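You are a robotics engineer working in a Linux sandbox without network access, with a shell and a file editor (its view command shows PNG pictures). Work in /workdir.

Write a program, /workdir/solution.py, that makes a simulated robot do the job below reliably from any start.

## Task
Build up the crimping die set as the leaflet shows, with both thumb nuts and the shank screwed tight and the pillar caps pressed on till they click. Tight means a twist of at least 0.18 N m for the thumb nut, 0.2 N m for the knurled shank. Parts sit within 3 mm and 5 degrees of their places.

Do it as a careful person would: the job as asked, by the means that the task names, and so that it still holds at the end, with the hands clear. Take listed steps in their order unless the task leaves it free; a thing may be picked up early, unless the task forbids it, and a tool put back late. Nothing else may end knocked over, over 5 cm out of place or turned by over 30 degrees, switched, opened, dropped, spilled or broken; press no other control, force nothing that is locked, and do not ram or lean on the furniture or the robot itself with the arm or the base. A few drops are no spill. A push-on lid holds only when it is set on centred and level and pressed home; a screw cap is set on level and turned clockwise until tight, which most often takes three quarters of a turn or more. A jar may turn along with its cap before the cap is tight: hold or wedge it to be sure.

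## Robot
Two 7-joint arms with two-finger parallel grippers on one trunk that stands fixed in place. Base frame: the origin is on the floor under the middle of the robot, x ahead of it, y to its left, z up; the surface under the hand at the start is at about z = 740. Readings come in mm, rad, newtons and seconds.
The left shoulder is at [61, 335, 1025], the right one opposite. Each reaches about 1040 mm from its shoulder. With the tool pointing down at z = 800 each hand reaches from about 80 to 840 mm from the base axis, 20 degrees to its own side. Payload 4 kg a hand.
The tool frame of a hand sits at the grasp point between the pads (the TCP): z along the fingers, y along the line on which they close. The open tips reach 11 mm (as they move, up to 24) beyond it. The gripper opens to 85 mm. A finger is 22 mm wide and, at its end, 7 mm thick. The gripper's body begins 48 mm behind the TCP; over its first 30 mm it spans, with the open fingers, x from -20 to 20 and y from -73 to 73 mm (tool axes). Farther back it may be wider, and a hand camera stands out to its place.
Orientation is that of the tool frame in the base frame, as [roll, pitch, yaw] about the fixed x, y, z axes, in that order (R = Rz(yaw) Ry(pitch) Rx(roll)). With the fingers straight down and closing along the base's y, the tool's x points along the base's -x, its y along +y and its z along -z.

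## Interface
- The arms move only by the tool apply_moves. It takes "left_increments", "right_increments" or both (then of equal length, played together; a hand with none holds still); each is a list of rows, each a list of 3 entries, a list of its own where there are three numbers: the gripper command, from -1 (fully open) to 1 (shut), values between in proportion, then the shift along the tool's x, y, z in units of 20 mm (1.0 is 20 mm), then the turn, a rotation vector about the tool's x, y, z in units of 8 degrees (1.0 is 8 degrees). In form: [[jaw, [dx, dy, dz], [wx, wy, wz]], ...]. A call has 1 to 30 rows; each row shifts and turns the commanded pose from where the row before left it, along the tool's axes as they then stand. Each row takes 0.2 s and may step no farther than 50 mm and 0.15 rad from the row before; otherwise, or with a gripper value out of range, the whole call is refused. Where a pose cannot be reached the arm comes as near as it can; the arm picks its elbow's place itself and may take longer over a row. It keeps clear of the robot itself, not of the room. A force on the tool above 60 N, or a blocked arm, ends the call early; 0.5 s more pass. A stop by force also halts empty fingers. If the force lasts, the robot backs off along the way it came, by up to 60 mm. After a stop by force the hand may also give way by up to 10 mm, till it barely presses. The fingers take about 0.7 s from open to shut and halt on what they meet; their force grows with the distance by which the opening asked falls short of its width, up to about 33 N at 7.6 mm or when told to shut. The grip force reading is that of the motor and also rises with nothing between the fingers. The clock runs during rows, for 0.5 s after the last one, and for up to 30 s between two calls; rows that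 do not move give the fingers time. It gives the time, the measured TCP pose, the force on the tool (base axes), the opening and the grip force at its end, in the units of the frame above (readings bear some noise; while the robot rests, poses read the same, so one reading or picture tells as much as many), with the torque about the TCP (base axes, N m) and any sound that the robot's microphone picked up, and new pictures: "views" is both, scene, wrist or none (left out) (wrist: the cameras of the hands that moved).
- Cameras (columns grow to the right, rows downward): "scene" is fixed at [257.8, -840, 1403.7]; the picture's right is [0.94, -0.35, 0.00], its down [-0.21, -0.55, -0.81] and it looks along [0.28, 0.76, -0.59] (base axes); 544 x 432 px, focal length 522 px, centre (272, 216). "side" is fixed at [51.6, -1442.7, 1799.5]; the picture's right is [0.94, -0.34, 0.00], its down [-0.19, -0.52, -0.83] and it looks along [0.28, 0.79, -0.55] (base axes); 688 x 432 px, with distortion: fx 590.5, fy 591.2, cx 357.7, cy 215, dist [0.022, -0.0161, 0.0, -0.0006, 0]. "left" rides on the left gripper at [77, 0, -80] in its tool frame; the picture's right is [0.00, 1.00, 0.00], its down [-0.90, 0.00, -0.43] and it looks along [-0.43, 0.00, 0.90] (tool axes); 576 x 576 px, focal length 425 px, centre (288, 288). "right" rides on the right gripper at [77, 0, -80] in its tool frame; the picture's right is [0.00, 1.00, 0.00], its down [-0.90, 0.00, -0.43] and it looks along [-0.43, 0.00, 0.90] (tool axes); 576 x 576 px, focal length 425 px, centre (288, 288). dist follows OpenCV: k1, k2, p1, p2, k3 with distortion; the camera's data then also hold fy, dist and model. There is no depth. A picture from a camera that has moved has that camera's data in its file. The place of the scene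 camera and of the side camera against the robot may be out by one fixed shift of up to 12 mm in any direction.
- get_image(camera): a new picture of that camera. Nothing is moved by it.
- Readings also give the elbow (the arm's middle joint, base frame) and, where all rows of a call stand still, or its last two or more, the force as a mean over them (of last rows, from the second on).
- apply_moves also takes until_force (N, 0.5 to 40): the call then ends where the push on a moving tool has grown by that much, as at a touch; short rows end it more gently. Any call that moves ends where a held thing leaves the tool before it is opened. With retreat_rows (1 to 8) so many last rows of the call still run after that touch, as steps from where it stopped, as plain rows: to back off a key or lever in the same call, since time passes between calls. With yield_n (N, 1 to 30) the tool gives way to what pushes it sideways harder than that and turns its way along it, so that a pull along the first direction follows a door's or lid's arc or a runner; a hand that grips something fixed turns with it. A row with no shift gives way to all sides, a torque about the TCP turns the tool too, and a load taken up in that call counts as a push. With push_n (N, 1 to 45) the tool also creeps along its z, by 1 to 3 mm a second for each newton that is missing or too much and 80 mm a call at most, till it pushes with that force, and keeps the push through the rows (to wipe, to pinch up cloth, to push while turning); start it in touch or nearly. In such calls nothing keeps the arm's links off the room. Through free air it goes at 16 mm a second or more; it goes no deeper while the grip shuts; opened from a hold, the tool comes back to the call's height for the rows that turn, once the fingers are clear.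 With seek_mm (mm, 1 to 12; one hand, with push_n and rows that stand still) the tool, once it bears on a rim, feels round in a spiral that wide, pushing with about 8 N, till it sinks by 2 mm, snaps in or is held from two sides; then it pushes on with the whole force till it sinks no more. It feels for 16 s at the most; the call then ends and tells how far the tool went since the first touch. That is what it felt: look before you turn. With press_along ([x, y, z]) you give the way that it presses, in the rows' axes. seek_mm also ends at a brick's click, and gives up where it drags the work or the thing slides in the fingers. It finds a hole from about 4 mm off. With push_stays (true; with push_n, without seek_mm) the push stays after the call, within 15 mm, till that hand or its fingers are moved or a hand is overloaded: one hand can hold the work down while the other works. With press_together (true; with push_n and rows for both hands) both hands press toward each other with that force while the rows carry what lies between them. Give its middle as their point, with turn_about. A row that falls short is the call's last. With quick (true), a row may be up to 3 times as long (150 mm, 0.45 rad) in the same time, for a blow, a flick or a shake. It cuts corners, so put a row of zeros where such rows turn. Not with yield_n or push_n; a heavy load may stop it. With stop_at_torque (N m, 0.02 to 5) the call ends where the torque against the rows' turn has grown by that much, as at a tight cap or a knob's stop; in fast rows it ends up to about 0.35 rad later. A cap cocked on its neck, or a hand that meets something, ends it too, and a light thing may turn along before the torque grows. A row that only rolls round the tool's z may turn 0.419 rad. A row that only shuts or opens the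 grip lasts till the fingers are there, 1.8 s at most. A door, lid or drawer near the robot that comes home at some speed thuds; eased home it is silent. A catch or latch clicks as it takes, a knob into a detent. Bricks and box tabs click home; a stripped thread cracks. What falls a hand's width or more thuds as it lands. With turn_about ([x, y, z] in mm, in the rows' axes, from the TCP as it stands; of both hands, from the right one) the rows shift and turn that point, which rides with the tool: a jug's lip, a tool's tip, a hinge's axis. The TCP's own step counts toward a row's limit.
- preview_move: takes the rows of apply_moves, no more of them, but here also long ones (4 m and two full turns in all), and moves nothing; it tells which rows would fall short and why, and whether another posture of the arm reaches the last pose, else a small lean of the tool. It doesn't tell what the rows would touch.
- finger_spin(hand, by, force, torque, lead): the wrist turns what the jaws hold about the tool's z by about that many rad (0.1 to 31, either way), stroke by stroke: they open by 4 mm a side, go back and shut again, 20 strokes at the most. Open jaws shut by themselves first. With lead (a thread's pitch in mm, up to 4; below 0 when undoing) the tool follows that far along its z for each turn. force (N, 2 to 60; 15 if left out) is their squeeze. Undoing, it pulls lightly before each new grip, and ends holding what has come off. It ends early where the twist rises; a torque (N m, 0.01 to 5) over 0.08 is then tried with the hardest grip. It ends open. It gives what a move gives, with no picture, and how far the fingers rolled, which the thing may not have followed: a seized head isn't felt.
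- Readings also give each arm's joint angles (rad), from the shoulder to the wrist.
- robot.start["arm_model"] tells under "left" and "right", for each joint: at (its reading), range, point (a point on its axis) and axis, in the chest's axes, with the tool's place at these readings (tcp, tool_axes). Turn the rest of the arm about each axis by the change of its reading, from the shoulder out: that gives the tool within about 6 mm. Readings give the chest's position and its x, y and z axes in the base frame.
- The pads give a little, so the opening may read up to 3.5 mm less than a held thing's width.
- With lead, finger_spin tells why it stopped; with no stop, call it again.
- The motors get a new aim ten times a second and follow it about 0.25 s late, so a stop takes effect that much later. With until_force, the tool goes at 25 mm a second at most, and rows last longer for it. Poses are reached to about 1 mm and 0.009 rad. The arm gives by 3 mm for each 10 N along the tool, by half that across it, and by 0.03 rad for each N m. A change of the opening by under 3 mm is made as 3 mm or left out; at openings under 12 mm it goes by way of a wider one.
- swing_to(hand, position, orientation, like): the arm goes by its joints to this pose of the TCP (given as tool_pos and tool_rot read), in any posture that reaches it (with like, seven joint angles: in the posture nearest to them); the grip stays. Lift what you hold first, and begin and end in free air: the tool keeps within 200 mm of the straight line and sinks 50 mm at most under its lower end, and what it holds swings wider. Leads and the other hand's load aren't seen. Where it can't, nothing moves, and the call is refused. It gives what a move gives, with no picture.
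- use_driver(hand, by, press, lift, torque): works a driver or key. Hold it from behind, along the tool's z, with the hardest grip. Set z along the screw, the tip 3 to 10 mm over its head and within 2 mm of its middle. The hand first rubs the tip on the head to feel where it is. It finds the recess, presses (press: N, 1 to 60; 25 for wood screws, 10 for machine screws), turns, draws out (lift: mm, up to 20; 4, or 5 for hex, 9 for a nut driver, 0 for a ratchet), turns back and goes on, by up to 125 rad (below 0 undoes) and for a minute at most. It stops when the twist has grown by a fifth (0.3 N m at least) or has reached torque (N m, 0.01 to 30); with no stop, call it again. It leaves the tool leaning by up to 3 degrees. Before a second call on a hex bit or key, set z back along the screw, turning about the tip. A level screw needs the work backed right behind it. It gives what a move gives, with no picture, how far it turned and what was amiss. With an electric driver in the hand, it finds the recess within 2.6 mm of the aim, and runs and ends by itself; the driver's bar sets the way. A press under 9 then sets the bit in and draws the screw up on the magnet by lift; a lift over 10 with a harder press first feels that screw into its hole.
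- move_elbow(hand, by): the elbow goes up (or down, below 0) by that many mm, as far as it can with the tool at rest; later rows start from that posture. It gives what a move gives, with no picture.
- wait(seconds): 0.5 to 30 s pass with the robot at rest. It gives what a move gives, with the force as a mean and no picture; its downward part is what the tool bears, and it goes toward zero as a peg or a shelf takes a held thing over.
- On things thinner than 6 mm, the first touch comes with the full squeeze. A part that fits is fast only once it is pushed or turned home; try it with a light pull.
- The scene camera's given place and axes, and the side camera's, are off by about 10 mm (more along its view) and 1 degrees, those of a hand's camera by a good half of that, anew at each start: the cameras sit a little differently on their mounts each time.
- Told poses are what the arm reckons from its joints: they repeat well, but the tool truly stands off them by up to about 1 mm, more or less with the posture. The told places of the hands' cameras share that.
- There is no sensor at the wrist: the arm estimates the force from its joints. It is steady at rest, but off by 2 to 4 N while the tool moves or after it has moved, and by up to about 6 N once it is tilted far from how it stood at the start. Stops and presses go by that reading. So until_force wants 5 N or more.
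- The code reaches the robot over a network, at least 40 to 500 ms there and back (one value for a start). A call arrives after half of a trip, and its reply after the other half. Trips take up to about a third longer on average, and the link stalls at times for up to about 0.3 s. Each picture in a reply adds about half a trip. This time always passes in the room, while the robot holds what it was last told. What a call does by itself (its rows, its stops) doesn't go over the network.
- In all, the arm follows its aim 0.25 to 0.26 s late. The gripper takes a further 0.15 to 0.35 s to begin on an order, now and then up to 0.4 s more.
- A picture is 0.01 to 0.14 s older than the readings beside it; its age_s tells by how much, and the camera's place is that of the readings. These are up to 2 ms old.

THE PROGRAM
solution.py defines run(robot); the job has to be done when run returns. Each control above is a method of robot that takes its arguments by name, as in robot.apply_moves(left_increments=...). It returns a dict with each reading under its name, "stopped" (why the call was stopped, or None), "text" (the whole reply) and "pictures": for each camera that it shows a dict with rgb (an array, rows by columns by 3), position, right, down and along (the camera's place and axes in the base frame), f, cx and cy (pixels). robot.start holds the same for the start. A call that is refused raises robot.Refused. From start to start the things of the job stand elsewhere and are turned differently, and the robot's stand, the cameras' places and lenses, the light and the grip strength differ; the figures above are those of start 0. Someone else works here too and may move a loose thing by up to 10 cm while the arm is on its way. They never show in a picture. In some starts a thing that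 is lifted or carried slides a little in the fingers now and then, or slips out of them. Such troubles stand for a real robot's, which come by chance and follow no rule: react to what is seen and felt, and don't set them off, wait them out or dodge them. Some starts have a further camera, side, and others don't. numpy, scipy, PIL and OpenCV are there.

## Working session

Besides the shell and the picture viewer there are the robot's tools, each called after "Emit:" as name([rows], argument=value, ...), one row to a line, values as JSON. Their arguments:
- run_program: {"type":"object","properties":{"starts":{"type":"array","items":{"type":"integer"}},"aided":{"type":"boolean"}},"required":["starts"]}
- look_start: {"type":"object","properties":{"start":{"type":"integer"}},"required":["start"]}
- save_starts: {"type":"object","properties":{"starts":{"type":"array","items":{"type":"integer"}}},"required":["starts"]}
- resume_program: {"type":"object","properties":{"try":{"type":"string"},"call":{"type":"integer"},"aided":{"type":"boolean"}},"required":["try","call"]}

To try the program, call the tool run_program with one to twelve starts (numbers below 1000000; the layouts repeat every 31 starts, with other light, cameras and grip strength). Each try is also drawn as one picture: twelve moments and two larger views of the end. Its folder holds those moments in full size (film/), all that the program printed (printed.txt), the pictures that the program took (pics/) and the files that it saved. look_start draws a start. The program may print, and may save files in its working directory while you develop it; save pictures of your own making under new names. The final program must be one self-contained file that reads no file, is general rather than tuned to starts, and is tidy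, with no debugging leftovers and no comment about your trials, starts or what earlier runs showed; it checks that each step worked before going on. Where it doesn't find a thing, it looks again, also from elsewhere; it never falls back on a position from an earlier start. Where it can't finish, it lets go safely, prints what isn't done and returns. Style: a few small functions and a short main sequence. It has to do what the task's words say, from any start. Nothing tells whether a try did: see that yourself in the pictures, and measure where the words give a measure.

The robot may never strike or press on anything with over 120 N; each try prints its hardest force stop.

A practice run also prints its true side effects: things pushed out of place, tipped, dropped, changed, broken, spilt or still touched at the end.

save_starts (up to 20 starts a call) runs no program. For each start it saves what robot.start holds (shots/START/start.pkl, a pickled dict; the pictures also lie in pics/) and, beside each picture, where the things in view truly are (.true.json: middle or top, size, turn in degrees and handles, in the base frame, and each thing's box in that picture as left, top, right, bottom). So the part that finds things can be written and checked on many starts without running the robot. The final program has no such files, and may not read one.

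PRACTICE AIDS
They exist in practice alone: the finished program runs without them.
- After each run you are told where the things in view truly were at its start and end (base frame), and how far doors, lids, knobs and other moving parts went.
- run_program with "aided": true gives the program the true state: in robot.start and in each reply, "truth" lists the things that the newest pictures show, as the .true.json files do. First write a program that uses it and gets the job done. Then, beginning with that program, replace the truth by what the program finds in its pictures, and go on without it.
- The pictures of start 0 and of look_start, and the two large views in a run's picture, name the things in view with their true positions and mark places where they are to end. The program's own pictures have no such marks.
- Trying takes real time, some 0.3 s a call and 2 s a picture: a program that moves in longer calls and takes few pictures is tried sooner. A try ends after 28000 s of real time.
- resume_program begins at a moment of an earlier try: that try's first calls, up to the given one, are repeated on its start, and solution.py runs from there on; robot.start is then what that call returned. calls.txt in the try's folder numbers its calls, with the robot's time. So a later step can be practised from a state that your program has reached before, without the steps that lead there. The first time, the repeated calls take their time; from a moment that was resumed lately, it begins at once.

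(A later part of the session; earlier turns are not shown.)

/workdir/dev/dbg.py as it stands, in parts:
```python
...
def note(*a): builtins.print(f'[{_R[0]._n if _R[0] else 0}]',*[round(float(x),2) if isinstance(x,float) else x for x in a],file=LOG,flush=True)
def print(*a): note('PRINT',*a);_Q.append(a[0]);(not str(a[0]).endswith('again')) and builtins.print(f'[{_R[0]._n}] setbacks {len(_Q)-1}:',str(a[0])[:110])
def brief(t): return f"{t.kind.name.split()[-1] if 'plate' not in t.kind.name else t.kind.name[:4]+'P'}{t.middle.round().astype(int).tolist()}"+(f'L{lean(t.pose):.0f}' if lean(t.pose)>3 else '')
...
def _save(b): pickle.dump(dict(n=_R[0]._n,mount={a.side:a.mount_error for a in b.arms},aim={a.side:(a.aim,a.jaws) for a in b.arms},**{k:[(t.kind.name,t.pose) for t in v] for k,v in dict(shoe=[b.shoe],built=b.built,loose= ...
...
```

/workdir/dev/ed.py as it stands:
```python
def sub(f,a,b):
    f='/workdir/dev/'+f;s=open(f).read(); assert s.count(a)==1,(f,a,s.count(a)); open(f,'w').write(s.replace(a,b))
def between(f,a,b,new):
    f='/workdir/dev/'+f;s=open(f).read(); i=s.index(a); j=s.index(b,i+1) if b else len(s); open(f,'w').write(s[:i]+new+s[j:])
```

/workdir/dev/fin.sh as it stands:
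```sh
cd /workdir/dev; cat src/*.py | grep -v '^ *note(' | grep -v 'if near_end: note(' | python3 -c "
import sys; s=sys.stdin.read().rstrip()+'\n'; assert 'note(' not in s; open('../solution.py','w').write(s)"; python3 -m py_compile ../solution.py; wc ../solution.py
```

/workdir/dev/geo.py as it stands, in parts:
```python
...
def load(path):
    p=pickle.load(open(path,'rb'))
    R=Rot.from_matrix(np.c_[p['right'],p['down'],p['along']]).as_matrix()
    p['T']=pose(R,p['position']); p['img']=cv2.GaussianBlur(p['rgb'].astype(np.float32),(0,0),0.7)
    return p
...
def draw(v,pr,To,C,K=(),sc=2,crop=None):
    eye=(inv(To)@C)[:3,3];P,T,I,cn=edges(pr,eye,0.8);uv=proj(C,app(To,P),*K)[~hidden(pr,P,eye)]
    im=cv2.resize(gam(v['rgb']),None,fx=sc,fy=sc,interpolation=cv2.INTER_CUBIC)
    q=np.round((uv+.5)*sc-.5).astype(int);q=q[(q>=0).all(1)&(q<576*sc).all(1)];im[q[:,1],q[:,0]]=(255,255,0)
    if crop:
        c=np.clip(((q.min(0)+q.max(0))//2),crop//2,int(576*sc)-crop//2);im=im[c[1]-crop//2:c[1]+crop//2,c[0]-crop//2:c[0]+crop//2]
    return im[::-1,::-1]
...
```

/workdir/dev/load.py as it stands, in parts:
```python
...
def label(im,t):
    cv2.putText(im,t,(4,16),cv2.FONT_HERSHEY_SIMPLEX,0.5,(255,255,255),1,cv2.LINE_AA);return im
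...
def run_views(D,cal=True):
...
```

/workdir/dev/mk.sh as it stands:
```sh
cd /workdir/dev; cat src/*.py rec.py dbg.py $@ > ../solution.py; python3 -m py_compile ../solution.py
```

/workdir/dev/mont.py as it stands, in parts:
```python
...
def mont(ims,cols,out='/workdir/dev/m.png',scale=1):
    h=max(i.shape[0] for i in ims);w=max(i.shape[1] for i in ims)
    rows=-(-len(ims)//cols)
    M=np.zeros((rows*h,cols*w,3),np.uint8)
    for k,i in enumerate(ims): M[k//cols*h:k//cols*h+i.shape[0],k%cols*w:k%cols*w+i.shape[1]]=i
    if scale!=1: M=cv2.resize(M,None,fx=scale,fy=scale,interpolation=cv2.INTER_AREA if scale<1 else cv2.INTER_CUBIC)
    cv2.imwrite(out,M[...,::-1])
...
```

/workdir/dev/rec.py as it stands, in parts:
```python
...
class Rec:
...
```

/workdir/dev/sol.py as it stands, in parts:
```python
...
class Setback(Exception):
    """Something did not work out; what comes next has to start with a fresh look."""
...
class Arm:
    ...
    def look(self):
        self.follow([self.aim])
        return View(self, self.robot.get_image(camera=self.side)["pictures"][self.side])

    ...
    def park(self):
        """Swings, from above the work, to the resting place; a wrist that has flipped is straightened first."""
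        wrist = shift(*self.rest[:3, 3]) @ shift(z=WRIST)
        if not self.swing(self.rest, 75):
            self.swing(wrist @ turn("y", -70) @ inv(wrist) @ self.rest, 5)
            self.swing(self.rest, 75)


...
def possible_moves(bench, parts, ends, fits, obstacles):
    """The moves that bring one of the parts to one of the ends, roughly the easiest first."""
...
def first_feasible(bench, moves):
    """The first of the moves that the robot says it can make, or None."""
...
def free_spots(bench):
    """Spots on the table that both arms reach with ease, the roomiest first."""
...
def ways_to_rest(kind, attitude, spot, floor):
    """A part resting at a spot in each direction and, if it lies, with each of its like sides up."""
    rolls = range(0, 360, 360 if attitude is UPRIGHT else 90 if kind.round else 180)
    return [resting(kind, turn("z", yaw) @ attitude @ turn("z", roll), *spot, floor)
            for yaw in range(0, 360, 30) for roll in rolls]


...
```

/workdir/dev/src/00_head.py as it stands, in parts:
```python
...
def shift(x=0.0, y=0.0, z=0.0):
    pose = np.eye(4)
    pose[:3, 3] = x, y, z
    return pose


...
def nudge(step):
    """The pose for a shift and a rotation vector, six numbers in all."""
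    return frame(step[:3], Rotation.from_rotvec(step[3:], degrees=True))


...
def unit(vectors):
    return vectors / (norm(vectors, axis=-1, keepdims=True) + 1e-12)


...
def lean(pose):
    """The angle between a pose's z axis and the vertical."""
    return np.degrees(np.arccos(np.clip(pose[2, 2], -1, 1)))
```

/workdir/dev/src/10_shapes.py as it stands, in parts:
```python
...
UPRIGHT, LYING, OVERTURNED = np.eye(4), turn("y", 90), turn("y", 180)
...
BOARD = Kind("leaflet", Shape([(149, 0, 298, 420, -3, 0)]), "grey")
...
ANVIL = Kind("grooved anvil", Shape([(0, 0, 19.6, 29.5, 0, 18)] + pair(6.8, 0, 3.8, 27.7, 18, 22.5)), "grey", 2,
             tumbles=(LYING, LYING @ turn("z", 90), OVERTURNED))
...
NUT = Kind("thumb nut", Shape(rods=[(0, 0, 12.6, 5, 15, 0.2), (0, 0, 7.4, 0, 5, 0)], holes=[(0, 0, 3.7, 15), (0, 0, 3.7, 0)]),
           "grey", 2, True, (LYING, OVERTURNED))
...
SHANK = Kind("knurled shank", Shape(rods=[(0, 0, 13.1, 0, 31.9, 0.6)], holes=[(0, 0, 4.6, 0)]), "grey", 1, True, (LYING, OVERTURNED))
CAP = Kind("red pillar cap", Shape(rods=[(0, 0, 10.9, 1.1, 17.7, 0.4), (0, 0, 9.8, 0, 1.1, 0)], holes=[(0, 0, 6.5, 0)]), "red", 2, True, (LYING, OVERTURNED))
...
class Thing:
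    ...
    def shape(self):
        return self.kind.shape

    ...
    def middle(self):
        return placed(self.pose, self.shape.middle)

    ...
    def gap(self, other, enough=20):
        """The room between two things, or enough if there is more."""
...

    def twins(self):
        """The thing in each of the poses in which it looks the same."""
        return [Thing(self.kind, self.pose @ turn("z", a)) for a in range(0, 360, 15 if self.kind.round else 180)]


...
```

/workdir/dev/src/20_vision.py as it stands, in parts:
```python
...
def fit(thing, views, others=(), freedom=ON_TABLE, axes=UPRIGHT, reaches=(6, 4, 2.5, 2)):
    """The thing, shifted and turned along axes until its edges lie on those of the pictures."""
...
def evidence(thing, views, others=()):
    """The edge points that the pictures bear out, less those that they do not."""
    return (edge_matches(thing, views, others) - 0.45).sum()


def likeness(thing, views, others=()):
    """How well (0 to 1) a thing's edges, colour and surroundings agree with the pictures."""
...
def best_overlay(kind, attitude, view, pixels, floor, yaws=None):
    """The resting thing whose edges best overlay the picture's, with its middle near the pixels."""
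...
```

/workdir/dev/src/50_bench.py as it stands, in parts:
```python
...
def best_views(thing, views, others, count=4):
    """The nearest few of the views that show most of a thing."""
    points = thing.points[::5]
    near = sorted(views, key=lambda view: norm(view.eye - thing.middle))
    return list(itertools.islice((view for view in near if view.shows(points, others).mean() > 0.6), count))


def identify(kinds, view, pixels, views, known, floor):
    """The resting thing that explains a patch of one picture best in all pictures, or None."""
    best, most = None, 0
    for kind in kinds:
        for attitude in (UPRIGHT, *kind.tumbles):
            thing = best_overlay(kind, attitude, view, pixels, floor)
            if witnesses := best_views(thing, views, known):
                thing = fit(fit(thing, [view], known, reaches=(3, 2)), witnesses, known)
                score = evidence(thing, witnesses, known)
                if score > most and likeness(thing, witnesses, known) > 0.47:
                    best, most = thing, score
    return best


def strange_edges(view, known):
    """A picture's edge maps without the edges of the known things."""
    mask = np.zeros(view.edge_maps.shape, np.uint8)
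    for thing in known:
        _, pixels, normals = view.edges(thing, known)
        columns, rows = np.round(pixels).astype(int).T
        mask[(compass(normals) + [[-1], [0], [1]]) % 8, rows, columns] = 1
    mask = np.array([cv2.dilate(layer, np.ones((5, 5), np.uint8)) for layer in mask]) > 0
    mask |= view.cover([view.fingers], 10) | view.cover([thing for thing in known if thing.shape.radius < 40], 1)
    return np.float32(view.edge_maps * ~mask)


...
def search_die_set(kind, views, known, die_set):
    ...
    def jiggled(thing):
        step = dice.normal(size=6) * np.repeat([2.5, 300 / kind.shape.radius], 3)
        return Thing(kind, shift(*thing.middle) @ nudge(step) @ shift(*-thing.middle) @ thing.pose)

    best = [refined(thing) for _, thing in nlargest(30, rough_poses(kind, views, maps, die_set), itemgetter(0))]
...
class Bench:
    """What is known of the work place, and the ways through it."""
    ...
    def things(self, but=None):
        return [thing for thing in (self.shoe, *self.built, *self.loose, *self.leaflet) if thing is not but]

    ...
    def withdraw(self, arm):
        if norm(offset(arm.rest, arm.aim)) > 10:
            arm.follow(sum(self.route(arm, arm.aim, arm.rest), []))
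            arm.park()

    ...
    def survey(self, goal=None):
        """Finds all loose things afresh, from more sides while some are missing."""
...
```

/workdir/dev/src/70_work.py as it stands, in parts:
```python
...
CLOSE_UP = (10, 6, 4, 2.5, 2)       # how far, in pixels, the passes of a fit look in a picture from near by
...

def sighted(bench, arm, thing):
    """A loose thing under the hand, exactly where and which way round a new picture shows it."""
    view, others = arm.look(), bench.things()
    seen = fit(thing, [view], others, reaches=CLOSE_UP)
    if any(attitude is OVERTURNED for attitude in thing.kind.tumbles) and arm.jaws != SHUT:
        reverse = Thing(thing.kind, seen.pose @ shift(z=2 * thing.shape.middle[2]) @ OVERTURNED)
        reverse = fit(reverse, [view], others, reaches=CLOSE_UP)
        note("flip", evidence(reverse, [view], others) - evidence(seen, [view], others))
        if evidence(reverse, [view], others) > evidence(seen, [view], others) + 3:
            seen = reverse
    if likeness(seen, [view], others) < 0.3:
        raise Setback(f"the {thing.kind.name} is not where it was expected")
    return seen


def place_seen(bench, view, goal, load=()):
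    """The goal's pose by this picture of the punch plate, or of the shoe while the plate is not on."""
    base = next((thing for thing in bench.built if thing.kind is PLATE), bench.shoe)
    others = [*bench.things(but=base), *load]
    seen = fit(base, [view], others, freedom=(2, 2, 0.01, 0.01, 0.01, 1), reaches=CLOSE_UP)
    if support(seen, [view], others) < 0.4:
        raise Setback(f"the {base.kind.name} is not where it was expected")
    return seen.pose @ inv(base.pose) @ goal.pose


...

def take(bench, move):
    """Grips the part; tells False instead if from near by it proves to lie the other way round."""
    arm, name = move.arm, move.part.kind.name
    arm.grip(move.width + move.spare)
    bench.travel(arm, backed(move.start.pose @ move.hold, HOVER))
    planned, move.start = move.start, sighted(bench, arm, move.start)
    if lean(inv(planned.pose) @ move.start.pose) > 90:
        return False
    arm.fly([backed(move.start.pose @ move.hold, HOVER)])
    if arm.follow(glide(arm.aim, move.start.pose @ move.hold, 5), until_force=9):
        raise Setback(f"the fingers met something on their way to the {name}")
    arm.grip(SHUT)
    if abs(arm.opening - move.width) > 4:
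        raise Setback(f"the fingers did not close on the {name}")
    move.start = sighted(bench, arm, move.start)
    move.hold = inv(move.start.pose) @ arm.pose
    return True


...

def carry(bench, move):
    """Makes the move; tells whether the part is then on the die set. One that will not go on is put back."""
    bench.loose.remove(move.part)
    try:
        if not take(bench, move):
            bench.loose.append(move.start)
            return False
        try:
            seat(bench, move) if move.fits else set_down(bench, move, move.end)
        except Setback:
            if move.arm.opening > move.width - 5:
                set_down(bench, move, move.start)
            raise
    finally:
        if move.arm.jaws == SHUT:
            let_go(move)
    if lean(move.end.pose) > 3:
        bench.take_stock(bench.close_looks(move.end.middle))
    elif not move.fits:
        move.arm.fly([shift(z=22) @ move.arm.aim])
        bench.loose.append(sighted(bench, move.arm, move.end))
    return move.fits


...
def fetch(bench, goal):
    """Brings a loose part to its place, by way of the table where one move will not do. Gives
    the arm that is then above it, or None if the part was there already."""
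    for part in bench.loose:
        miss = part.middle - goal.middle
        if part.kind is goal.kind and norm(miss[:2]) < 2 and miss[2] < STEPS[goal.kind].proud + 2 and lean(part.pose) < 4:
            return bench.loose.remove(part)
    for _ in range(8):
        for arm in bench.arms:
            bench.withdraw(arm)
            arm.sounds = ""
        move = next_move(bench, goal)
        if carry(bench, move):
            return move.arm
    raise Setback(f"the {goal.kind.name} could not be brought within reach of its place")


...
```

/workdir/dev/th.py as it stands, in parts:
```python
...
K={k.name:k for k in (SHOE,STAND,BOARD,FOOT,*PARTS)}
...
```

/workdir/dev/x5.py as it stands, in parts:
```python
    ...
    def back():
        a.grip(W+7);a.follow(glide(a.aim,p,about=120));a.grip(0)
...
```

```bash
cd /workdir/dev; rm -f rs_x.py; cp -r src src_v3; python3 - <<'E'
from ed import *
between('src/70_work.py','def sighted(','def place_seen','''def sighted(bench, arm, thing):
    """A loose thing under the hand, exactly where a new picture shows it."""
    view, others = arm.look(), bench.things()
    seen = fit(thing, [view], others, reaches=CLOSE_UP)
    if likeness(seen, [view], others) < 0.3:
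        raise Setback(f"the {thing.kind.name} is not where it was expected")
    return seen


''')
sub('src/70_work.py','''    """Grips the part; tells False instead if from near by it proves to lie the other way round."""
''','''    """Grips the part, and notes how it sits in the fingers."""
''')
sub('src/70_work.py','''    planned, move.start = move.start, sighted(bench, arm, move.start)
    if lean(inv(planned.pose) @ move.start.pose) > 90:
        return False
''','''    move.start = sighted(bench, arm, move.start)
''')
sub('src/70_work.py','''    move.hold = inv(move.start.pose) @ arm.pose
    return True
''','''    move.hold = inv(move.start.pose) @ arm.pose
''')
sub('src/70_work.py','''    """Makes the move; tells whether the part is then on the die set. One that will not go on is put back."""''','''    """Makes the move, and looks how a part that it leaves on the table lies. One that will not go on is put back."""''')
sub('src/70_work.py','''        if not take(bench, move):
            bench.loose.append(move.start)
            return False
''','''        take(bench, move)
''')
sub('src/70_work.py','''    if lean(move.end.pose) > 3:
''','''    if lean(move.part.pose) > 3 or lean(move.end.pose) > 3:
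''')
sub('src/70_work.py','''        bench.loose.append(sighted(bench, move.arm, move.end))
    return move.fits
''','''        bench.loose.append(sighted(bench, move.arm, move.end))
''')
sub('src/70_work.py','''        if carry(bench, move):
            return move.arm
''','''        carry(bench, move)
        if move.fits:
            return move.arm
''')
between('src/50_bench.py','def identify(','def strange_edges','''def either_way_round(thing, views, known):
    """The thing and, if it lies on its side, the same turned end for end."""
    yield thing
    if 45 < lean(thing.pose) < 135:
        yield fit(thing.nudged(np.array([0, 0, 0, 0, 0, 180])), views, known)


def identify(kinds, view, pixels, views, known, floor):
    """The resting thing that explains a patch of one picture best in all pictures, or None."""
    best, most = None, 0
    for kind in kinds:
        for attitude in (UPRIGHT, *kind.tumbles):
            rough = best_overlay(kind, attitude, view, pixels, floor)
            if witnesses := best_views(rough, views, known):
                fitted = fit(fit(rough, [view], known, reaches=(3, 2)), witnesses, known)
                for thing in either_way_round(fitted, witnesses, known):
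                    score = evidence(thing, witnesses, known)
                    if score > most and likeness(thing, witnesses, known) > 0.47:
                        best, most = thing, score
    return best


''')
sub('src/50_bench.py','''        step = dice.normal(size=6) * np.repeat([2.5, 300 / kind.shape.radius], 3)
        return Thing(kind, shift(*thing.middle) @ nudge(step) @ shift(*-thing.middle) @ thing.pose)
''','''        return thing.nudged(dice.normal(size=6) * np.repeat([2.5, 300 / kind.shape.radius], 3))
''')
sub('src/10_shapes.py','''    def twins(self):''','''    def nudged(self, step):
        """The thing, shifted along the base's axes and turned about its middle."""
        return Thing(self.kind, shift(*self.middle) @ nudge(step) @ shift(*-self.middle) @ self.pose)

    def twins(self):''')
E
cat > up.py <<'E'
# dev only: turn parts over on purpose and see whether they are recognised
def _mv(b,part,att):
    for spot in free_spots(b)[:9:3]:
        ends=[e for e in ways_to_rest(part.kind,att,spot,b.floor) if all(e.gap(t)>10 for t in b.things(but=part))]
        for a in b.arms: b.withdraw(a)
        if ends and (m:=first_feasible(b,possible_moves(b,[part],ends,False,b.things()))): break
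    else: raise Setback('no move')
    before=[t for t in b.loose if t is not part];_save(b)
    carry(b,m);new=[t for t in b.loose if t not in before]
    pickle.dump((_R[0]._n,m.end.kind.name,m.end.pose,[(t.kind.name,t.pose) for t in (b.shoe,*before,*b.leaflet)]),open('ups.pkl','ab'))
    ok=len(new)==1 and new[0].kind is part.kind and lean(inv(m.end.pose)@new[0].pose)<45
    note('UP',brief(m.end),[brief(t) for t in new],ok);_res.append(f"{brief(m.end)[:3]}{lean(m.end.pose):.0f}{'+' if ok else 'WRONG'}")
    if not ok:
        if len(new)!=1: raise Setback('lost')
        b.loose=before+[Thing(part.kind,shift(*(new[0].middle-m.end.middle)[:2])@m.end.pose)]
    return b.loose[-1]
_res=[]
def run(robot):
    _R[0]=robot=Rec(robot);arms=[Arm(robot,'right'),Arm(robot,'left')]
    for a in arms: a.park()
    b=Bench(arms);b.survey()
    for kind in (SHANK,CAP,NUT,ANVIL):
        try:
            part=min((t for t in b.loose if t.kind is kind),key=lambda t:norm(t.middle-(480,0,750)))
            for att in (LYING,OVERTURNED,LYING,UPRIGHT): part=_mv(b,part,att)
        except Setback as e: _res.append(str(e)[-25:]);b.survey()
    for a in arms: b.withdraw(a)
    builtins.print(*_res)
E
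sed -i "s/| grep -v 'if near_end: note('/| grep -v 'if gauged: note('/" fin.sh; sh mk.sh up.py
```

```text
(no output)
```

Emit:
run_program(starts=[32,37,56,42,2,19])

```text
start 32: the program crashed; ended at 1694 s after 847 calls; force stops 0; side effects: none; picture: runs/031_start32/film.png
truly, at the start (base frame, mm): brass strip guide middle [621.0, 277.0, 745.0], turned 130.0 degrees; punch plate middle [667.0, -435.0, 763.0], turned 74.0 degrees; backing plate middle [564.0, -222.0, 745.0], turned 60.0 degrees; grooved anvil middle [708.0, 9.0, 751.0], turned -153.0 degrees; blue die spring middle [480.0, 206.0, 762.0], turned 70.0 degrees; curling punch middle [756.0, -283.0, 763.0], turned -155.0 degrees; grooved anvil middle [543.0, 387.0, 751.0], turned 174.0 degrees; blue die spring middle [777.0, 116.0, 762.0], turned -104.0 degrees; curling punch middle [534.0, -78.0, 763.0], turned -148.0 degrees; thumb nut middle [487.0, -15.0, 747.0], turned -16.0 degrees; red pillar cap middle [459.0, -71.0, 749.0], turned -148.0 degrees; thumb nut middle [689.0, 451.0, 747.0], turned 167.0 degrees; red pillar cap middle [569.0, -335.0, 749.0], turned 80.0 degrees; knurled shank middle [724.0, 120.0, 756.0], turned -118.0 degrees
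truly, at the end (base frame, mm): brass strip guide middle [621.0, 277.0, 745.0], turned 130.0 degrees; punch plate middle [667.0, -435.0, 763.0], turned 74.0 degrees; backing plate middle [564.0, -222.0, 745.0], turned 60.0 degrees; grooved anvil middle [708.0, 9.0, 751.0], turned -153.0 degrees; blue die spring middle [480.0, 206.0, 762.0], turned 70.0 degrees; curling punch middle [756.0, -283.0, 763.0], turned -155.0 degrees; grooved anvil middle [543.0, 387.0, 751.0], turned 174.0 degrees; blue die spring middle [777.0, 116.0, 762.0], turned -104.0 degrees; curling punch middle [534.0, -78.0, 763.0], turned -148.0 degrees; thumb nut middle [416.0, -124.0, 747.0], turned 180.0 degrees; red pillar cap middle [321.0, -33.0, 749.0], turned -96.0 degrees; thumb nut middle [689.0, 451.0, 747.0], turned 167.0 degrees; red pillar cap middle [569.0, -335.0, 749.0], turned 80.0 degrees; knurled shank middle [322.0, -221.0, 753.0], turned -154.0 degrees; crimping die set leaflet middle [924.0, 20.0, 873.0], turned -87.0 degrees
Traceback (most recent call last):
  File "solution.py", line 1549, in run
    for att in (LYING,OVERTURNED,LYING,UPRIGHT): part=_mv(b,part,att)
                                                      ~~~^^^^^^^^^^^^
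  File "solution.py", line 1533, in _mv
    carry(b,m);new=[t for t in b.loose if t not in before]
    ~~~~~^^^^^
  File "solution.py", line 1285, in carry
    take(bench, move)
    ~~~~^^^^^^^^^^^^^
  File "solution.py", line 1234, in take
    raise Setback(f"the fingers did not close on the {name}")
<run_path>.Setback: the fingers did not close on the thumb nut

During handling of the above exception, another exception occurred:

Traceback (most recent call last):
  File "solution.py", line 1550, in run
    except Setback as e: _res.append(str(e)[-25:]);b.survey()
                                                   ~~~~~~~~^^
  File "solution.py", line 1493, in g
    t=time.process_time();r=f(*a,**k);after(r,time.process_time()-t,*a);return r
                            ~^^^^^^^^
  File "solution.py", line 927, in survey
    views += self.looks(arm, [shift(x, arm.sign * y, HIGH) @ turn("z", arm.sign * (yaw + y / 12)) @ DOWN
             ~~~~~~~~~~^^^^^^^^^^^^^^^^^^^^^^^^^^^^^^^^^^^^^^^^^^^^^^^^^^^^^^^^^^^^^^^^^^^^^^^^^^^^^^^^^
  File "solution.py", line 893, in looks
    self.travel(arm, self.raised(pose))
    ~~~~~~~~~~~^^^^^^^^^^^^^^^^^^^^^^^^
  File "solution.py", line 881, in travel
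    arm.fly(sum(self.route(arm, arm.aim, end, load), []))
    ~~~~~~~^^^^^^^^^^^^^^^^^^^^^^^^^^^^^^^^^^^^^^^^^^^^^^
  File "solution.py", line 621, in fly
    raise Setback(f"the {self.side} hand fell short")
<run_path>.Setback: the right hand fell short

start 37: the program ran to its end; ended at 1504 s after 694 calls; force stops 0; side effects: none; picture: runs/031_start37/film.png
truly, at the start (base frame, mm): brass strip guide middle [709.0, 317.0, 745.0], turned -4.0 degrees; punch plate middle [383.0, -258.0, 763.0], turned -163.0 degrees; backing plate middle [696.0, -433.0, 745.0], turned -151.0 degrees; grooved anvil middle [652.0, 218.0, 751.0], turned 167.0 degrees; blue die spring middle [741.0, 41.0, 762.0], turned -178.0 degrees; curling punch middle [476.0, -116.0, 763.0], turned -64.0 degrees; grooved anvil middle [676.0, 391.0, 751.0], turned 119.0 degrees; blue die spring middle [342.0, 373.0, 762.0], turned 78.0 degrees; curling punch middle [526.0, -372.0, 763.0], turned 117.0 degrees; thumb nut middle [449.0, 241.0, 747.0], turned -67.0 degrees; red pillar cap middle [520.0, 29.0, 749.0], turned 129.0 degrees; thumb nut middle [540.0, 196.0, 747.0], turned -124.0 degrees; red pillar cap middle [712.0, -41.0, 749.0], turned 40.0 degrees; knurled shank middle [407.0, 183.0, 756.0], turned -120.0 degrees
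truly, at the end (base frame, mm): brass strip guide middle [709.0, 317.0, 745.0], turned -4.0 degrees; punch plate middle [383.0, -258.0, 763.0], turned -163.0 degrees; backing plate middle [696.0, -433.0, 745.0], turned -151.0 degrees; grooved anvil middle [423.0, -66.0, 750.0], turned -108.0 degrees; blue die spring middle [741.0, 41.0, 762.0], turned -178.0 degrees; curling punch middle [476.0, -116.0, 763.0], turned -64.0 degrees; grooved anvil middle [676.0, 391.0, 751.0], turned 119.0 degrees; blue die spring middle [342.0, 373.0, 762.0], turned 78.0 degrees; curling punch middle [526.0, -372.0, 763.0], turned 117.0 degrees; thumb nut middle [449.0, 241.0, 747.0], turned -67.0 degrees; red pillar cap middle [495.0, -79.0, 751.0], turned 51.0 degrees; thumb nut middle [459.0, 40.0, 747.0], turned -142.0 degrees; red pillar cap middle [712.0, -41.0, 749.0], turned 40.0 degrees; knurled shank middle [380.0, 120.0, 756.0], turned 110.0 degrees
sha90WRONG sha180WRONG sha90WRONG sha0+ cap90+ cap180+ cap90+ pped out of the left hand nut90+ nut180+ nut90+ nut0+ anv90+ anv180+ anv90+ not where it was expected

start 56: the program ran to its end; ended at 1366 s after 698 calls; force stops 0; side effects: none; picture: runs/031_start56/film.png
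truly, at the start (base frame, mm): brass strip guide middle [707.0, 121.0, 745.0], turned -94.0 degrees; punch plate middle [490.0, -25.0, 763.0], turned -68.0 degrees; backing plate middle [601.0, -82.0, 745.0], turned -107.0 degrees; grooved anvil middle [760.0, 192.0, 751.0], turned -15.0 degrees; blue die spring middle [646.0, 454.0, 762.0], turned 37.0 degrees; curling punch middle [748.0, -102.0, 763.0], turned 52.0 degrees; grooved anvil middle [513.0, 136.0, 751.0], turned 120.0 degrees; blue die spring middle [571.0, 310.0, 762.0], turned -35.0 degrees; curling punch middle [620.0, -196.0, 763.0], turned 148.0 degrees; thumb nut middle [491.0, 407.0, 747.0], turned -143.0 degrees; red pillar cap middle [526.0, -156.0, 749.0], turned -81.0 degrees; thumb nut middle [472.0, 204.0, 747.0], turned 76.0 degrees; red pillar cap middle [830.0, -230.0, 749.0], turned 123.0 degrees; knurled shank middle [514.0, 537.0, 756.0], turned -107.0 degrees
truly, at the end (base frame, mm): brass strip guide middle [707.0, 121.0, 745.0], turned -94.0 degrees; punch plate middle [490.0, -25.0, 763.0], turned -68.0 degrees; backing plate middle [601.0, -82.0, 745.0], turned -107.0 degrees; grooved anvil middle [760.0, 192.0, 751.0], turned -15.0 degrees; blue die spring middle [646.0, 454.0, 762.0], turned 37.0 degrees; curling punch middle [748.0, -102.0, 763.0], turned 52.0 degrees; grooved anvil middle [501.0, 160.0, 751.0], turned 120.0 degrees; blue die spring middle [571.0, 310.0, 762.0], turned -35.0 degrees; curling punch middle [620.0, -196.0, 763.0], turned 148.0 degrees; thumb nut middle [491.0, 407.0, 747.0], turned -143.0 degrees; red pillar cap middle [380.0, -40.0, 749.0], turned 83.0 degrees; thumb nut middle [380.0, 79.0, 747.0], turned -128.0 degrees; red pillar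 cap middle [830.0, -230.0, 749.0], turned 123.0 degrees; knurled shank middle [379.0, -159.0, 753.0], turned -28.0 degrees
sha90WRONG not where it was expected cap90+ cap180+ cap90WRONG cap0+ nut90+ nut180+ nut90+ nut0+ anv90+ anv180+ anv90+ anv0+

start 42: the program ran to its end; ended at 1085 s after 577 calls; force stops 0; side effects: none; picture: runs/031_start42/film.png
truly, at the start (base frame, mm): brass strip guide middle [532.0, 197.0, 745.0], turned 12.0 degrees; punch plate middle [694.0, -500.0, 763.0], turned -35.0 degrees; backing plate middle [371.0, -144.0, 745.0], turned -130.0 degrees; grooved anvil middle [689.0, 246.0, 751.0], turned -70.0 degrees; blue die spring middle [652.0, 119.0, 762.0], turned 152.0 degrees; curling punch middle [612.0, -353.0, 763.0], turned -16.0 degrees; grooved anvil middle [716.0, -44.0, 751.0], turned -79.0 degrees; blue die spring middle [621.0, 177.0, 762.0], turned -85.0 degrees; curling punch middle [597.0, -216.0, 763.0], turned -47.0 degrees; thumb nut middle [693.0, 61.0, 747.0], turned -77.0 degrees; red pillar cap middle [668.0, -212.0, 749.0], turned -164.0 degrees; thumb nut middle [545.0, 145.0, 747.0], turned 100.0 degrees; red pillar cap middle [662.0, -273.0, 749.0], turned 31.0 degrees; knurled shank middle [589.0, 302.0, 756.0], turned -163.0 degrees; crimping die set leaflet middle [861.0, 0.0, 873.0], turned -88.0 degrees
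truly, at the end (base frame, mm): brass strip guide middle [532.0, 197.0, 745.0], turned 12.0 degrees; punch plate middle [694.0, -500.0, 763.0], turned -35.0 degrees; backing plate middle [371.0, -144.0, 745.0], turned -130.0 degrees; grooved anvil middle [689.0, 246.0, 751.0], turned -70.0 degrees; blue die spring middle [652.0, 119.0, 762.0], turned 152.0 degrees; curling punch middle [612.0, -353.0, 763.0], turned -16.0 degrees; grooved anvil middle [379.0, 1.0, 750.0], turned 150.0 degrees; blue die spring middle [621.0, 177.0, 762.0], turned -85.0 degrees; curling punch middle [597.0, -216.0, 763.0], turned -47.0 degrees; thumb nut middle [693.0, 61.0, 747.0], turned -77.0 degrees; red pillar cap middle [460.0, -40.0, 749.0], turned 113.0 degrees; thumb nut middle [460.0, 81.0, 747.0], turned -83.0 degrees; red pillar cap middle [662.0, -273.0, 749.0], turned 31.0 degrees; knurled shank middle [381.0, 161.0, 756.0], turned -25.0 degrees
sha90WRONG sha180WRONG sha90WRONG sha0+ cap90+ cap180+ cap90WRONG cap0+ nut90WRONG nut180+ nut90+ nut0+ the right hand fell short

start 2: the program ran to its end; ended at 1334 s after 622 calls; force stops 0; side effects: none; picture: runs/031_start2/film.png
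truly, at the start (base frame, mm): brass strip guide middle [869.0, 274.0, 745.0], turned -10.0 degrees; punch plate middle [733.0, -26.0, 763.0], turned -113.0 degrees; backing plate middle [560.0, -161.0, 745.0], turned 129.0 degrees; grooved anvil middle [520.0, 31.0, 751.0], turned 30.0 degrees; blue die spring middle [759.0, 177.0, 762.0], turned -36.0 degrees; curling punch middle [448.0, -248.0, 763.0], turned -62.0 degrees; grooved anvil middle [441.0, -155.0, 751.0], turned 107.0 degrees; blue die spring middle [534.0, 246.0, 762.0], turned 39.0 degrees; curling punch middle [402.0, -295.0, 763.0], turned 77.0 degrees; thumb nut middle [463.0, 96.0, 747.0], turned 110.0 degrees; red pillar cap middle [667.0, -287.0, 749.0], turned 60.0 degrees; thumb nut middle [672.0, 210.0, 747.0], turned -69.0 degrees; red pillar cap middle [571.0, -323.0, 749.0], turned -7.0 degrees; knurled shank middle [645.0, 262.0, 756.0], turned -77.0 degrees
truly, at the end (base frame, mm): brass strip guide middle [869.0, 274.0, 745.0], turned -10.0 degrees; punch plate middle [733.0, -26.0, 763.0], turned -113.0 degrees; backing plate middle [560.0, -161.0, 745.0], turned 129.0 degrees; grooved anvil middle [500.0, 161.0, 751.0], turned -30.0 degrees; blue die spring middle [759.0, 177.0, 762.0], turned -36.0 degrees; curling punch middle [448.0, -248.0, 763.0], turned -62.0 degrees; grooved anvil middle [441.0, -155.0, 751.0], turned 107.0 degrees; blue die spring middle [534.0, 246.0, 762.0], turned 39.0 degrees; curling punch middle [402.0, -295.0, 763.0], turned 77.0 degrees; thumb nut middle [379.0, -80.0, 747.0], turned -127.0 degrees; red pillar cap middle [667.0, -287.0, 749.0], turned 60.0 degrees; thumb nut middle [672.0, 210.0, 747.0], turned -69.0 degrees; red pillar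 cap middle [461.0, -40.0, 749.0], turned -174.0 degrees; knurled shank middle [378.0, 158.0, 756.0], turned 25.0 degrees
sha90+ sha180WRONG sha90WRONG sha0+ cap90WRONG cap180+ cap90WRONG cap0+ nut90+ nut180+ nut90+ nut0+ anv90+ anv180+ anv90+ anv0+

start 19: the program ran to its end; ended at 1212 s after 609 calls; force stops 0; side effects: none; picture: runs/031_start19/film.png
truly, at the start (base frame, mm): brass strip guide middle [603.0, 368.0, 745.0], turned 65.0 degrees; punch plate middle [534.0, -327.0, 763.0], turned 33.0 degrees; backing plate middle [478.0, -159.0, 745.0], turned 15.0 degrees; grooved anvil middle [714.0, -126.0, 751.0], turned -174.0 degrees; blue die spring middle [722.0, -7.0, 762.0], turned 118.0 degrees; curling punch middle [668.0, -295.0, 763.0], turned 145.0 degrees; grooved anvil middle [627.0, 122.0, 751.0], turned 43.0 degrees; blue die spring middle [897.0, 128.0, 762.0], turned 65.0 degrees; curling punch middle [674.0, -259.0, 763.0], turned 95.0 degrees; thumb nut middle [463.0, -47.0, 747.0], turned 143.0 degrees; red pillar cap middle [728.0, -539.0, 749.0], turned 3.0 degrees; thumb nut middle [751.0, 77.0, 747.0], turned 19.0 degrees; red pillar cap middle [527.0, -101.0, 749.0], turned 31.0 degrees; knurled shank middle [409.0, 315.0, 756.0], turned 147.0 degrees; crimping die set leaflet middle [892.0, -179.0, 873.0], turned -80.0 degrees
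truly, at the end (base frame, mm): brass strip guide middle [603.0, 368.0, 745.0], turned 65.0 degrees; punch plate middle [534.0, -327.0, 763.0], turned 33.0 degrees; backing plate middle [478.0, -159.0, 745.0], turned 15.0 degrees; grooved anvil middle [714.0, -126.0, 751.0], turned -174.0 degrees; blue die spring middle [722.0, -7.0, 762.0], turned 118.0 degrees; curling punch middle [668.0, -295.0, 763.0], turned 145.0 degrees; grooved anvil middle [541.0, 158.0, 751.0], turned 120.0 degrees; blue die spring middle [897.0, 128.0, 762.0], turned 65.0 degrees; curling punch middle [674.0, -259.0, 763.0], turned 95.0 degrees; thumb nut middle [426.0, -86.0, 747.0], turned 145.0 degrees; red pillar cap middle [728.0, -539.0, 749.0], turned 3.0 degrees; thumb nut middle [751.0, 77.0, 747.0], turned 19.0 degrees; red pillar cap middle [500.0, 40.0, 749.0], turned 19.0 degrees; knurled shank middle [381.0, 42.0, 756.0], turned 118.0 degrees
sha90+ sha180WRONG sha90+ sha0+ cap90+ cap180+ cap90WRONG cap0+ not where it was expected anv90+ anv180+ anv90+ anv0+
```

```bash
cd /workdir/dev; export OMP_NUM_THREADS=1; cat > u1.py <<'E'
from th import *
def ups(D):
    out=[]
    with open(D+'/ups.pkl','rb') as f:
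        while True:
            try: out.append(pickle.load(f))
            except EOFError: return out
def cases(kind=None,pat='031_*'):
    for D in sorted(glob.glob('../runs/'+pat)):
        V=run_views(D)
        for n,name,pose,others in ups(D):
            if kind is None or K[name] is kind:
                yield D[-7:],n,Thing(K[name],pose),[v for v in V if v.call<=n][-4:],[Thing(K[a],p) for a,p in others]
if __name__=='__main__':
    ims=[]
    for D,n,t,vs,o in cases(SHANK):
        if D[-2:] in ('37','42','19'):
            for v in vs[::2]+vs[3:]: ims.append(label(draw(v,[Thing(t.kind,t.pose)],2.5,200,others=[Thing(BOARD,shift(*v.eye)@shift(-150,0,-20))]),f'{D} {lean(t.pose):.0f}'))
    mont(ims,6)
E
python3 u1.py; grep -n -B3 -A3 'miss' ../runs/031_start32/log.txt ../runs/031_start42/log.txt | grep -v SURVEY | cut -c1-170 | tail -40
```

```text
../runs/031_start32/log.txt-29-[351] hold [ 0.    0.32 -0.37  0.    0.   -0.  ] 0.68 0.87  22.1
--
../runs/031_start32/log.txt-40-[538] close looks [320.9  -32.72 748.98] 4
../runs/031_start32/log.txt-41-[590] close looks [ 322.83 -222.41  751.38] 4
../runs/031_start32/log.txt-42-[603] close looks [320.94 -32.65 748.98] 4
../runs/031_start32/log.txt-44-[610] sighted [ 0.57 -0.21  0.  ] 0.96 w 39.3 0.1
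../runs/031_start32/log.txt-45-[615] sighted [-0.03  0.04 -0.  ] 0.95 w 26.1 31.2
../runs/031_start32/log.txt-46-[619] hold [ 0.    0.16 -0.21  0.    0.   -0.  ] 0.76 0.86  26.1
../runs/031_start32/log.txt-47-[635] close looks [380.   120.   752.68] 4
../runs/031_start32/log.txt-48-[635] UP nut[380, 120, 753]L90 ['nut[382, 125, 753]L90'] True
../runs/031_start32/log.txt:49:[640] miss 1.98 0.15
../runs/031_start32/log.txt-50-[643] sighted [-0.    0.74  0.  ] 0.76 w 38.9 0.1
../runs/031_start32/log.txt-51-[648] sighted [-0.   -0.53 -0.  ] 0.73 w 24.1 31.4
../runs/031_start32/log.txt-52-[652] hold [ 0.   -0.02 -0.09 -0.    0.   -0.  ] 0.89 0.9  24.1
../runs/031_start32/log.txt:53:[657] miss 1.21 0.2
../runs/031_start32/log.txt-54-[669] close looks [ 420.   -120.    747.63] 4
../runs/031_start32/log.txt-55-[669] UP nut[420, -120, 748]L180 ['nut[420, -119, 748]L180'] True
../runs/031_start32/log.txt-56-[676] sighted [ 0.02  0.53 -0.  ] 0.93 w 38.9 0.0
--
../runs/031_start32/log.txt-60-[809] close looks [707.05  10.09 751.38] 4
../runs/031_start32/log.txt-61-[823] close looks [ 416.27 -123.49  747.63] 4
../runs/031_start32/log.txt-62-[836] close looks [320.88 -32.69 748.98] 4
../runs/031_start32/log.txt:63:[846] miss 81.03 6.91
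../runs/031_start32/log.txt:64:[847] miss 77.44 6.94
--
../runs/031_start42/log.txt-1-[25] cal right [ 0.22  1.13 -2.68  0.15 -0.04 -0.02] [617.25 -50.64 740.06 -90.13]
../runs/031_start42/log.txt-2-[44] cal left [-1.86 -3.02  8.71  0.46  0.16 -0.05] [616.94 -50.16 740.08 -89.93]
../runs/031_start42/log.txt-4-[90] sighted [-1.11 -0.24  0.  ] 0.68 w 39.5 0.0
../runs/031_start42/log.txt-5-[95] sighted [-0.1  -0.28 -0.  ] 0.66 w 26.9 21.4
../runs/031_start42/log.txt-6-[99] hold [-0.    0.22  1.02 -0.    0.   -0.  ] 0.6 0.76  26.9
--
../runs/031_start42/log.txt-65-[486] sighted [0.77 0.27 0.03] 0.8 w 46.5 0.1
../runs/031_start42/log.txt-66-[491] sighted [ 0.85 -0.27 -0.41] 0.82 w 30.8 20.8
../runs/031_start42/log.txt-67-[494] hold [-3.22  0.06 -2.5  -0.02 14.69 -0.25] 0.79 0.87  30.8
../runs/031_start42/log.txt:68:[509] miss 43.82 87.51
../runs/031_start42/log.txt:69:[510] miss 43.13 86.99
../runs/031_start42/log.txt:70:[511] miss 1.55 0.39
../runs/031_start42/log.txt:71:[521] miss 1.22 0.23
../runs/031_start42/log.txt-72-[562] close looks [379.22   0.47 749.88] 4
../runs/031_start42/log.txt-73-[575] close looks [380.5  160.73 756.03] 4
```

View /workdir/dev/m.png

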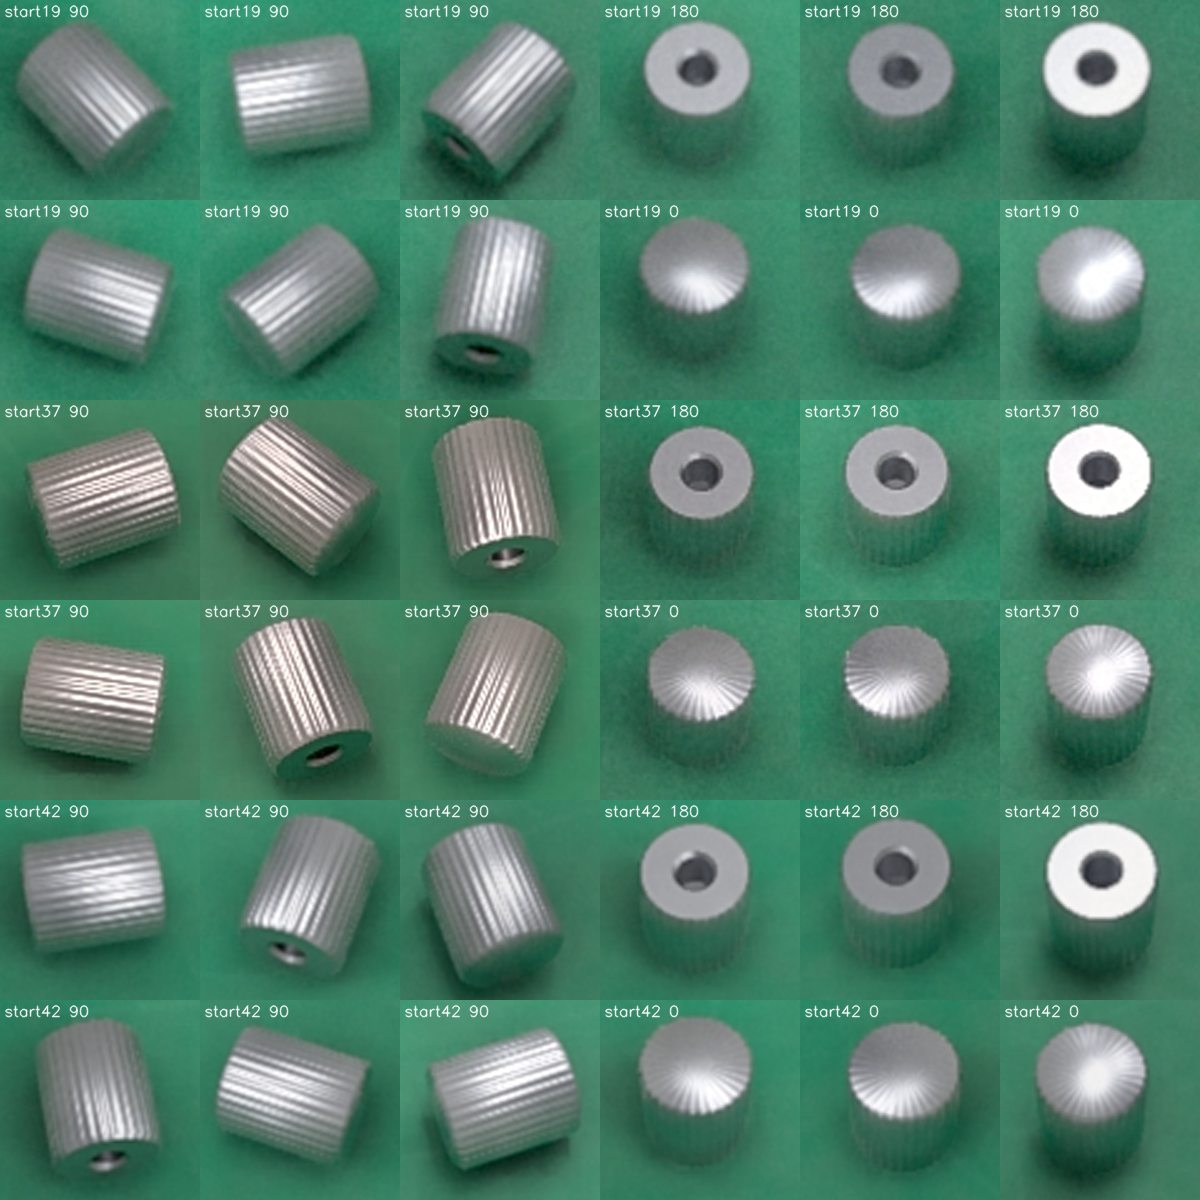

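```bash
cd /workdir/dev; export OMP_NUM_THREADS=1; grep -h ' UP .*False' ../runs/031_*/log.txt | cut -c1-120; cat > u2.py <<'E'
from u1 import *
for kind in (SHANK,CAP,NUT):
  for D,n,t,vs,o in cases(kind):
    a=fit(t,vs,o,reaches=(14,10,6,4,2.5,2));r=Thing(t.kind,a.pose@shift(z=2*t.shape.middle[2])@OVERTURNED);r=fit(r,vs,o)
    print(D,brief(t),round(evidence(a,vs,o)),round(evidence(r,vs,o)),round(likeness(a,vs,o),2),round(likeness(r,vs,o),2))
E
python3 u2.py
```

```text
[172] UP shank[380, 40, 756]L180 ['shank[380, 40, 756]'] False
[335] UP cap[460, 160, 751]L90 ['cap[461, 160, 751]L90'] False
[160] UP shank[380, 160, 756]L180 ['shank[378, 160, 756]'] False
[195] UP shank[380, -40, 753]L90 ['shank[382, -40, 753]L90'] False
[262] UP cap[380, -40, 751]L90 ['cap[381, -41, 751]L90'] False
[328] UP cap[380, 40, 751]L90 ['cap[381, 39, 751]L90'] False
[151] UP shank[380, -160, 756]L180 ['shank[380, -160, 756]'] False
[114] UP shank[380, 0, 753]L90 ['shank[380, -1, 753]L90'] False
[145] UP shank[420, 120, 756]L180 ['shank[420, 120, 756]'] False
[177] UP shank[380, -40, 753]L90 ['shank[380, -39, 753]L90'] False
[117] UP shank[420, 40, 753]L90 ['shank[422, 42, 753]L90'] False
[151] UP shank[380, 160, 756]L180 ['shank[379, 160, 756]'] False
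[184] UP shank[420, 40, 753]L90 ['shank[419, 40, 753]L90'] False
[315] UP cap[380, 40, 751]L90 ['cap[381, 39, 751]L90'] False
[379] UP nut[380, 40, 753]L90 ['nut[384, 37, 753]L90'] False
[117] UP shank[380, -160, 753]L90 ['anvil[379, -161, 751]'] False
[400] UP cap[380, 120, 751]L90 ['cap[379, 118, 751]L90'] False
start19 shank[460, 120, 753]L90 62 58 0.58 0.57
start19 shank[380, 40, 756]L180 31 71 0.52 0.6
start19 shank[460, 160, 753]L90 61 40 0.58 0.54
start19 shank[380, 40, 756] 58 25 0.57 0.51
_start2 shank[380, -40, 753]L90 122 99 0.7 0.66
_start2 shank[380, 160, 756]L180 30 56 0.52 0.57
_start2 shank[380, -40, 753]L90 71 76 0.6 0.61
_start2 shank[380, 160, 756] 61 43 0.58 0.55
start32 shank[380, 80, 753]L90 70 45 0.59 0.55
start32 shank[380, -160, 756]L180 24 114 0.5 0.69
start37 shank[380, 0, 753]L90 51 55 0.56 0.57
start37 shank[420, 120, 756]L180 20 82 0.5 0.62
start37 shank[380, -40, 753]L90 82 87 0.63 0.63
start37 shank[380, 120, 756] 79 39 0.62 0.54
start42 shank[420, 40, 753]L90 74 74 0.61 0.61
start42 shank[380, 160, 756]L180 16 79 0.49 0.62
start42 shank[420, 40, 753]L90 72 78 0.61 0.61
start42 shank[380, 160, 756] 79 30 0.62 0.52
start56 shank[380, -160, 753]L90 75 66 0.61 0.59
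start19 cap[460, 160, 751]L90 75 67 0.6 0.58
start19 cap[500, 40, 749]L180 111 83 0.63 0.7
start19 cap[460, 160, 751]L90 81 85 0.61 0.62
start19 cap[500, 40, 749] 101 9 0.75 0.46
_start2 cap[380, -40, 751]L90 85 90 0.6 0.63
_start2 cap[460, -40, 749]L180 161 99 0.71 0.74
_start2 cap[380, 40, 751]L90 81 95 0.61 0.63
_start2 cap[460, -40, 749] 111 23 0.78 0.49
start32 cap[380, 80, 751]L90 68 51 0.58 0.55
start32 cap[380, -80, 749]L180 185 112 0.75 0.78
start37 cap[380, -40, 751]L90 85 83 0.62 0.61
start37 cap[460, 40, 749]L180 147 117 0.69 0.8
start37 cap[380, -40, 751]L90 103 96 0.65 0.64
start42 cap[420, 40, 751]L90 102 78 0.67 0.59
start42 cap[460, -40, 749]L180 161 104 0.71 0.76
start42 cap[380, 40, 751]L90 67 87 0.58 0.62
start42 cap[460, -40, 749] 119 52 0.8 0.53
start56 cap[380, 120, 751]L90 78 55 0.62 0.55
start56 cap[380, -40, 749]L180 160 118 0.71 0.8
start56 cap[380, 120, 751]L90 73 95 0.59 0.64
start56 cap[380, -40, 749] 122 35 0.81 0.51
_start2 nut[380, 40, 753]L90 111 -45 0.66 0.36
_start2 nut[380, -80, 748]L180 212 -4 0.82 0.44
_start2 nut[380, 40, 753]L90 131 -34 0.69 0.39
_start2 nut[380, -80, 748] 152 -82 0.8 0.3
start32 nut[380, 120, 753]L90 110 -40 0.65 0.38
start32 nut[420, -120, 748]L180 228 14 0.85 0.48
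start37 nut[380, -40, 753]L90 158 -32 0.74 0.39
start37 nut[460, 40, 747]L180 208 -1 0.82 0.45
start37 nut[380, -40, 753]L90 159 -24 0.74 0.4
start37 nut[460, 40, 747] 152 -61 0.81 0.33
start42 nut[380, 40, 753]L90 124 -33 0.68 0.39
start42 nut[500, 80, 748]L180 196 -16 0.79 0.41
start42 nut[380, 40, 753]L90 146 -45 0.72 0.37
start42 nut[460, 80, 748] 147 -92 0.79 0.28
start56 nut[380, 120, 753]L90 167 -34 0.76 0.39
start56 nut[380, 40, 748]L180 219 0 0.83 0.45
start56 nut[380, 160, 753]L90 181 -38 0.78 0.38
start56 nut[380, 80, 748] 153 -83 0.81 0.29
```

```bash
cd /workdir/dev; export OMP_NUM_THREADS=1; cat > u3.py <<'E'
from u1 import *
ims=[]
for kind in (SHANK,CAP):
  for D,n,t,vs,o in cases(kind):
    if D[-2:] not in ('42','t2') : continue
    a=fit(t,vs,o,reaches=(14,10,6,4,2.5,2))
    v=max(vs,key=lambda v:-unit(v.eye-a.middle)@a.pose[:3,2])
    ims.append(label(draw(v,[a],4,300),f'{D} {lean(t.pose):.0f}'))
mont(ims,4)
E
python3 u3.py
```

```text
(no output)
```

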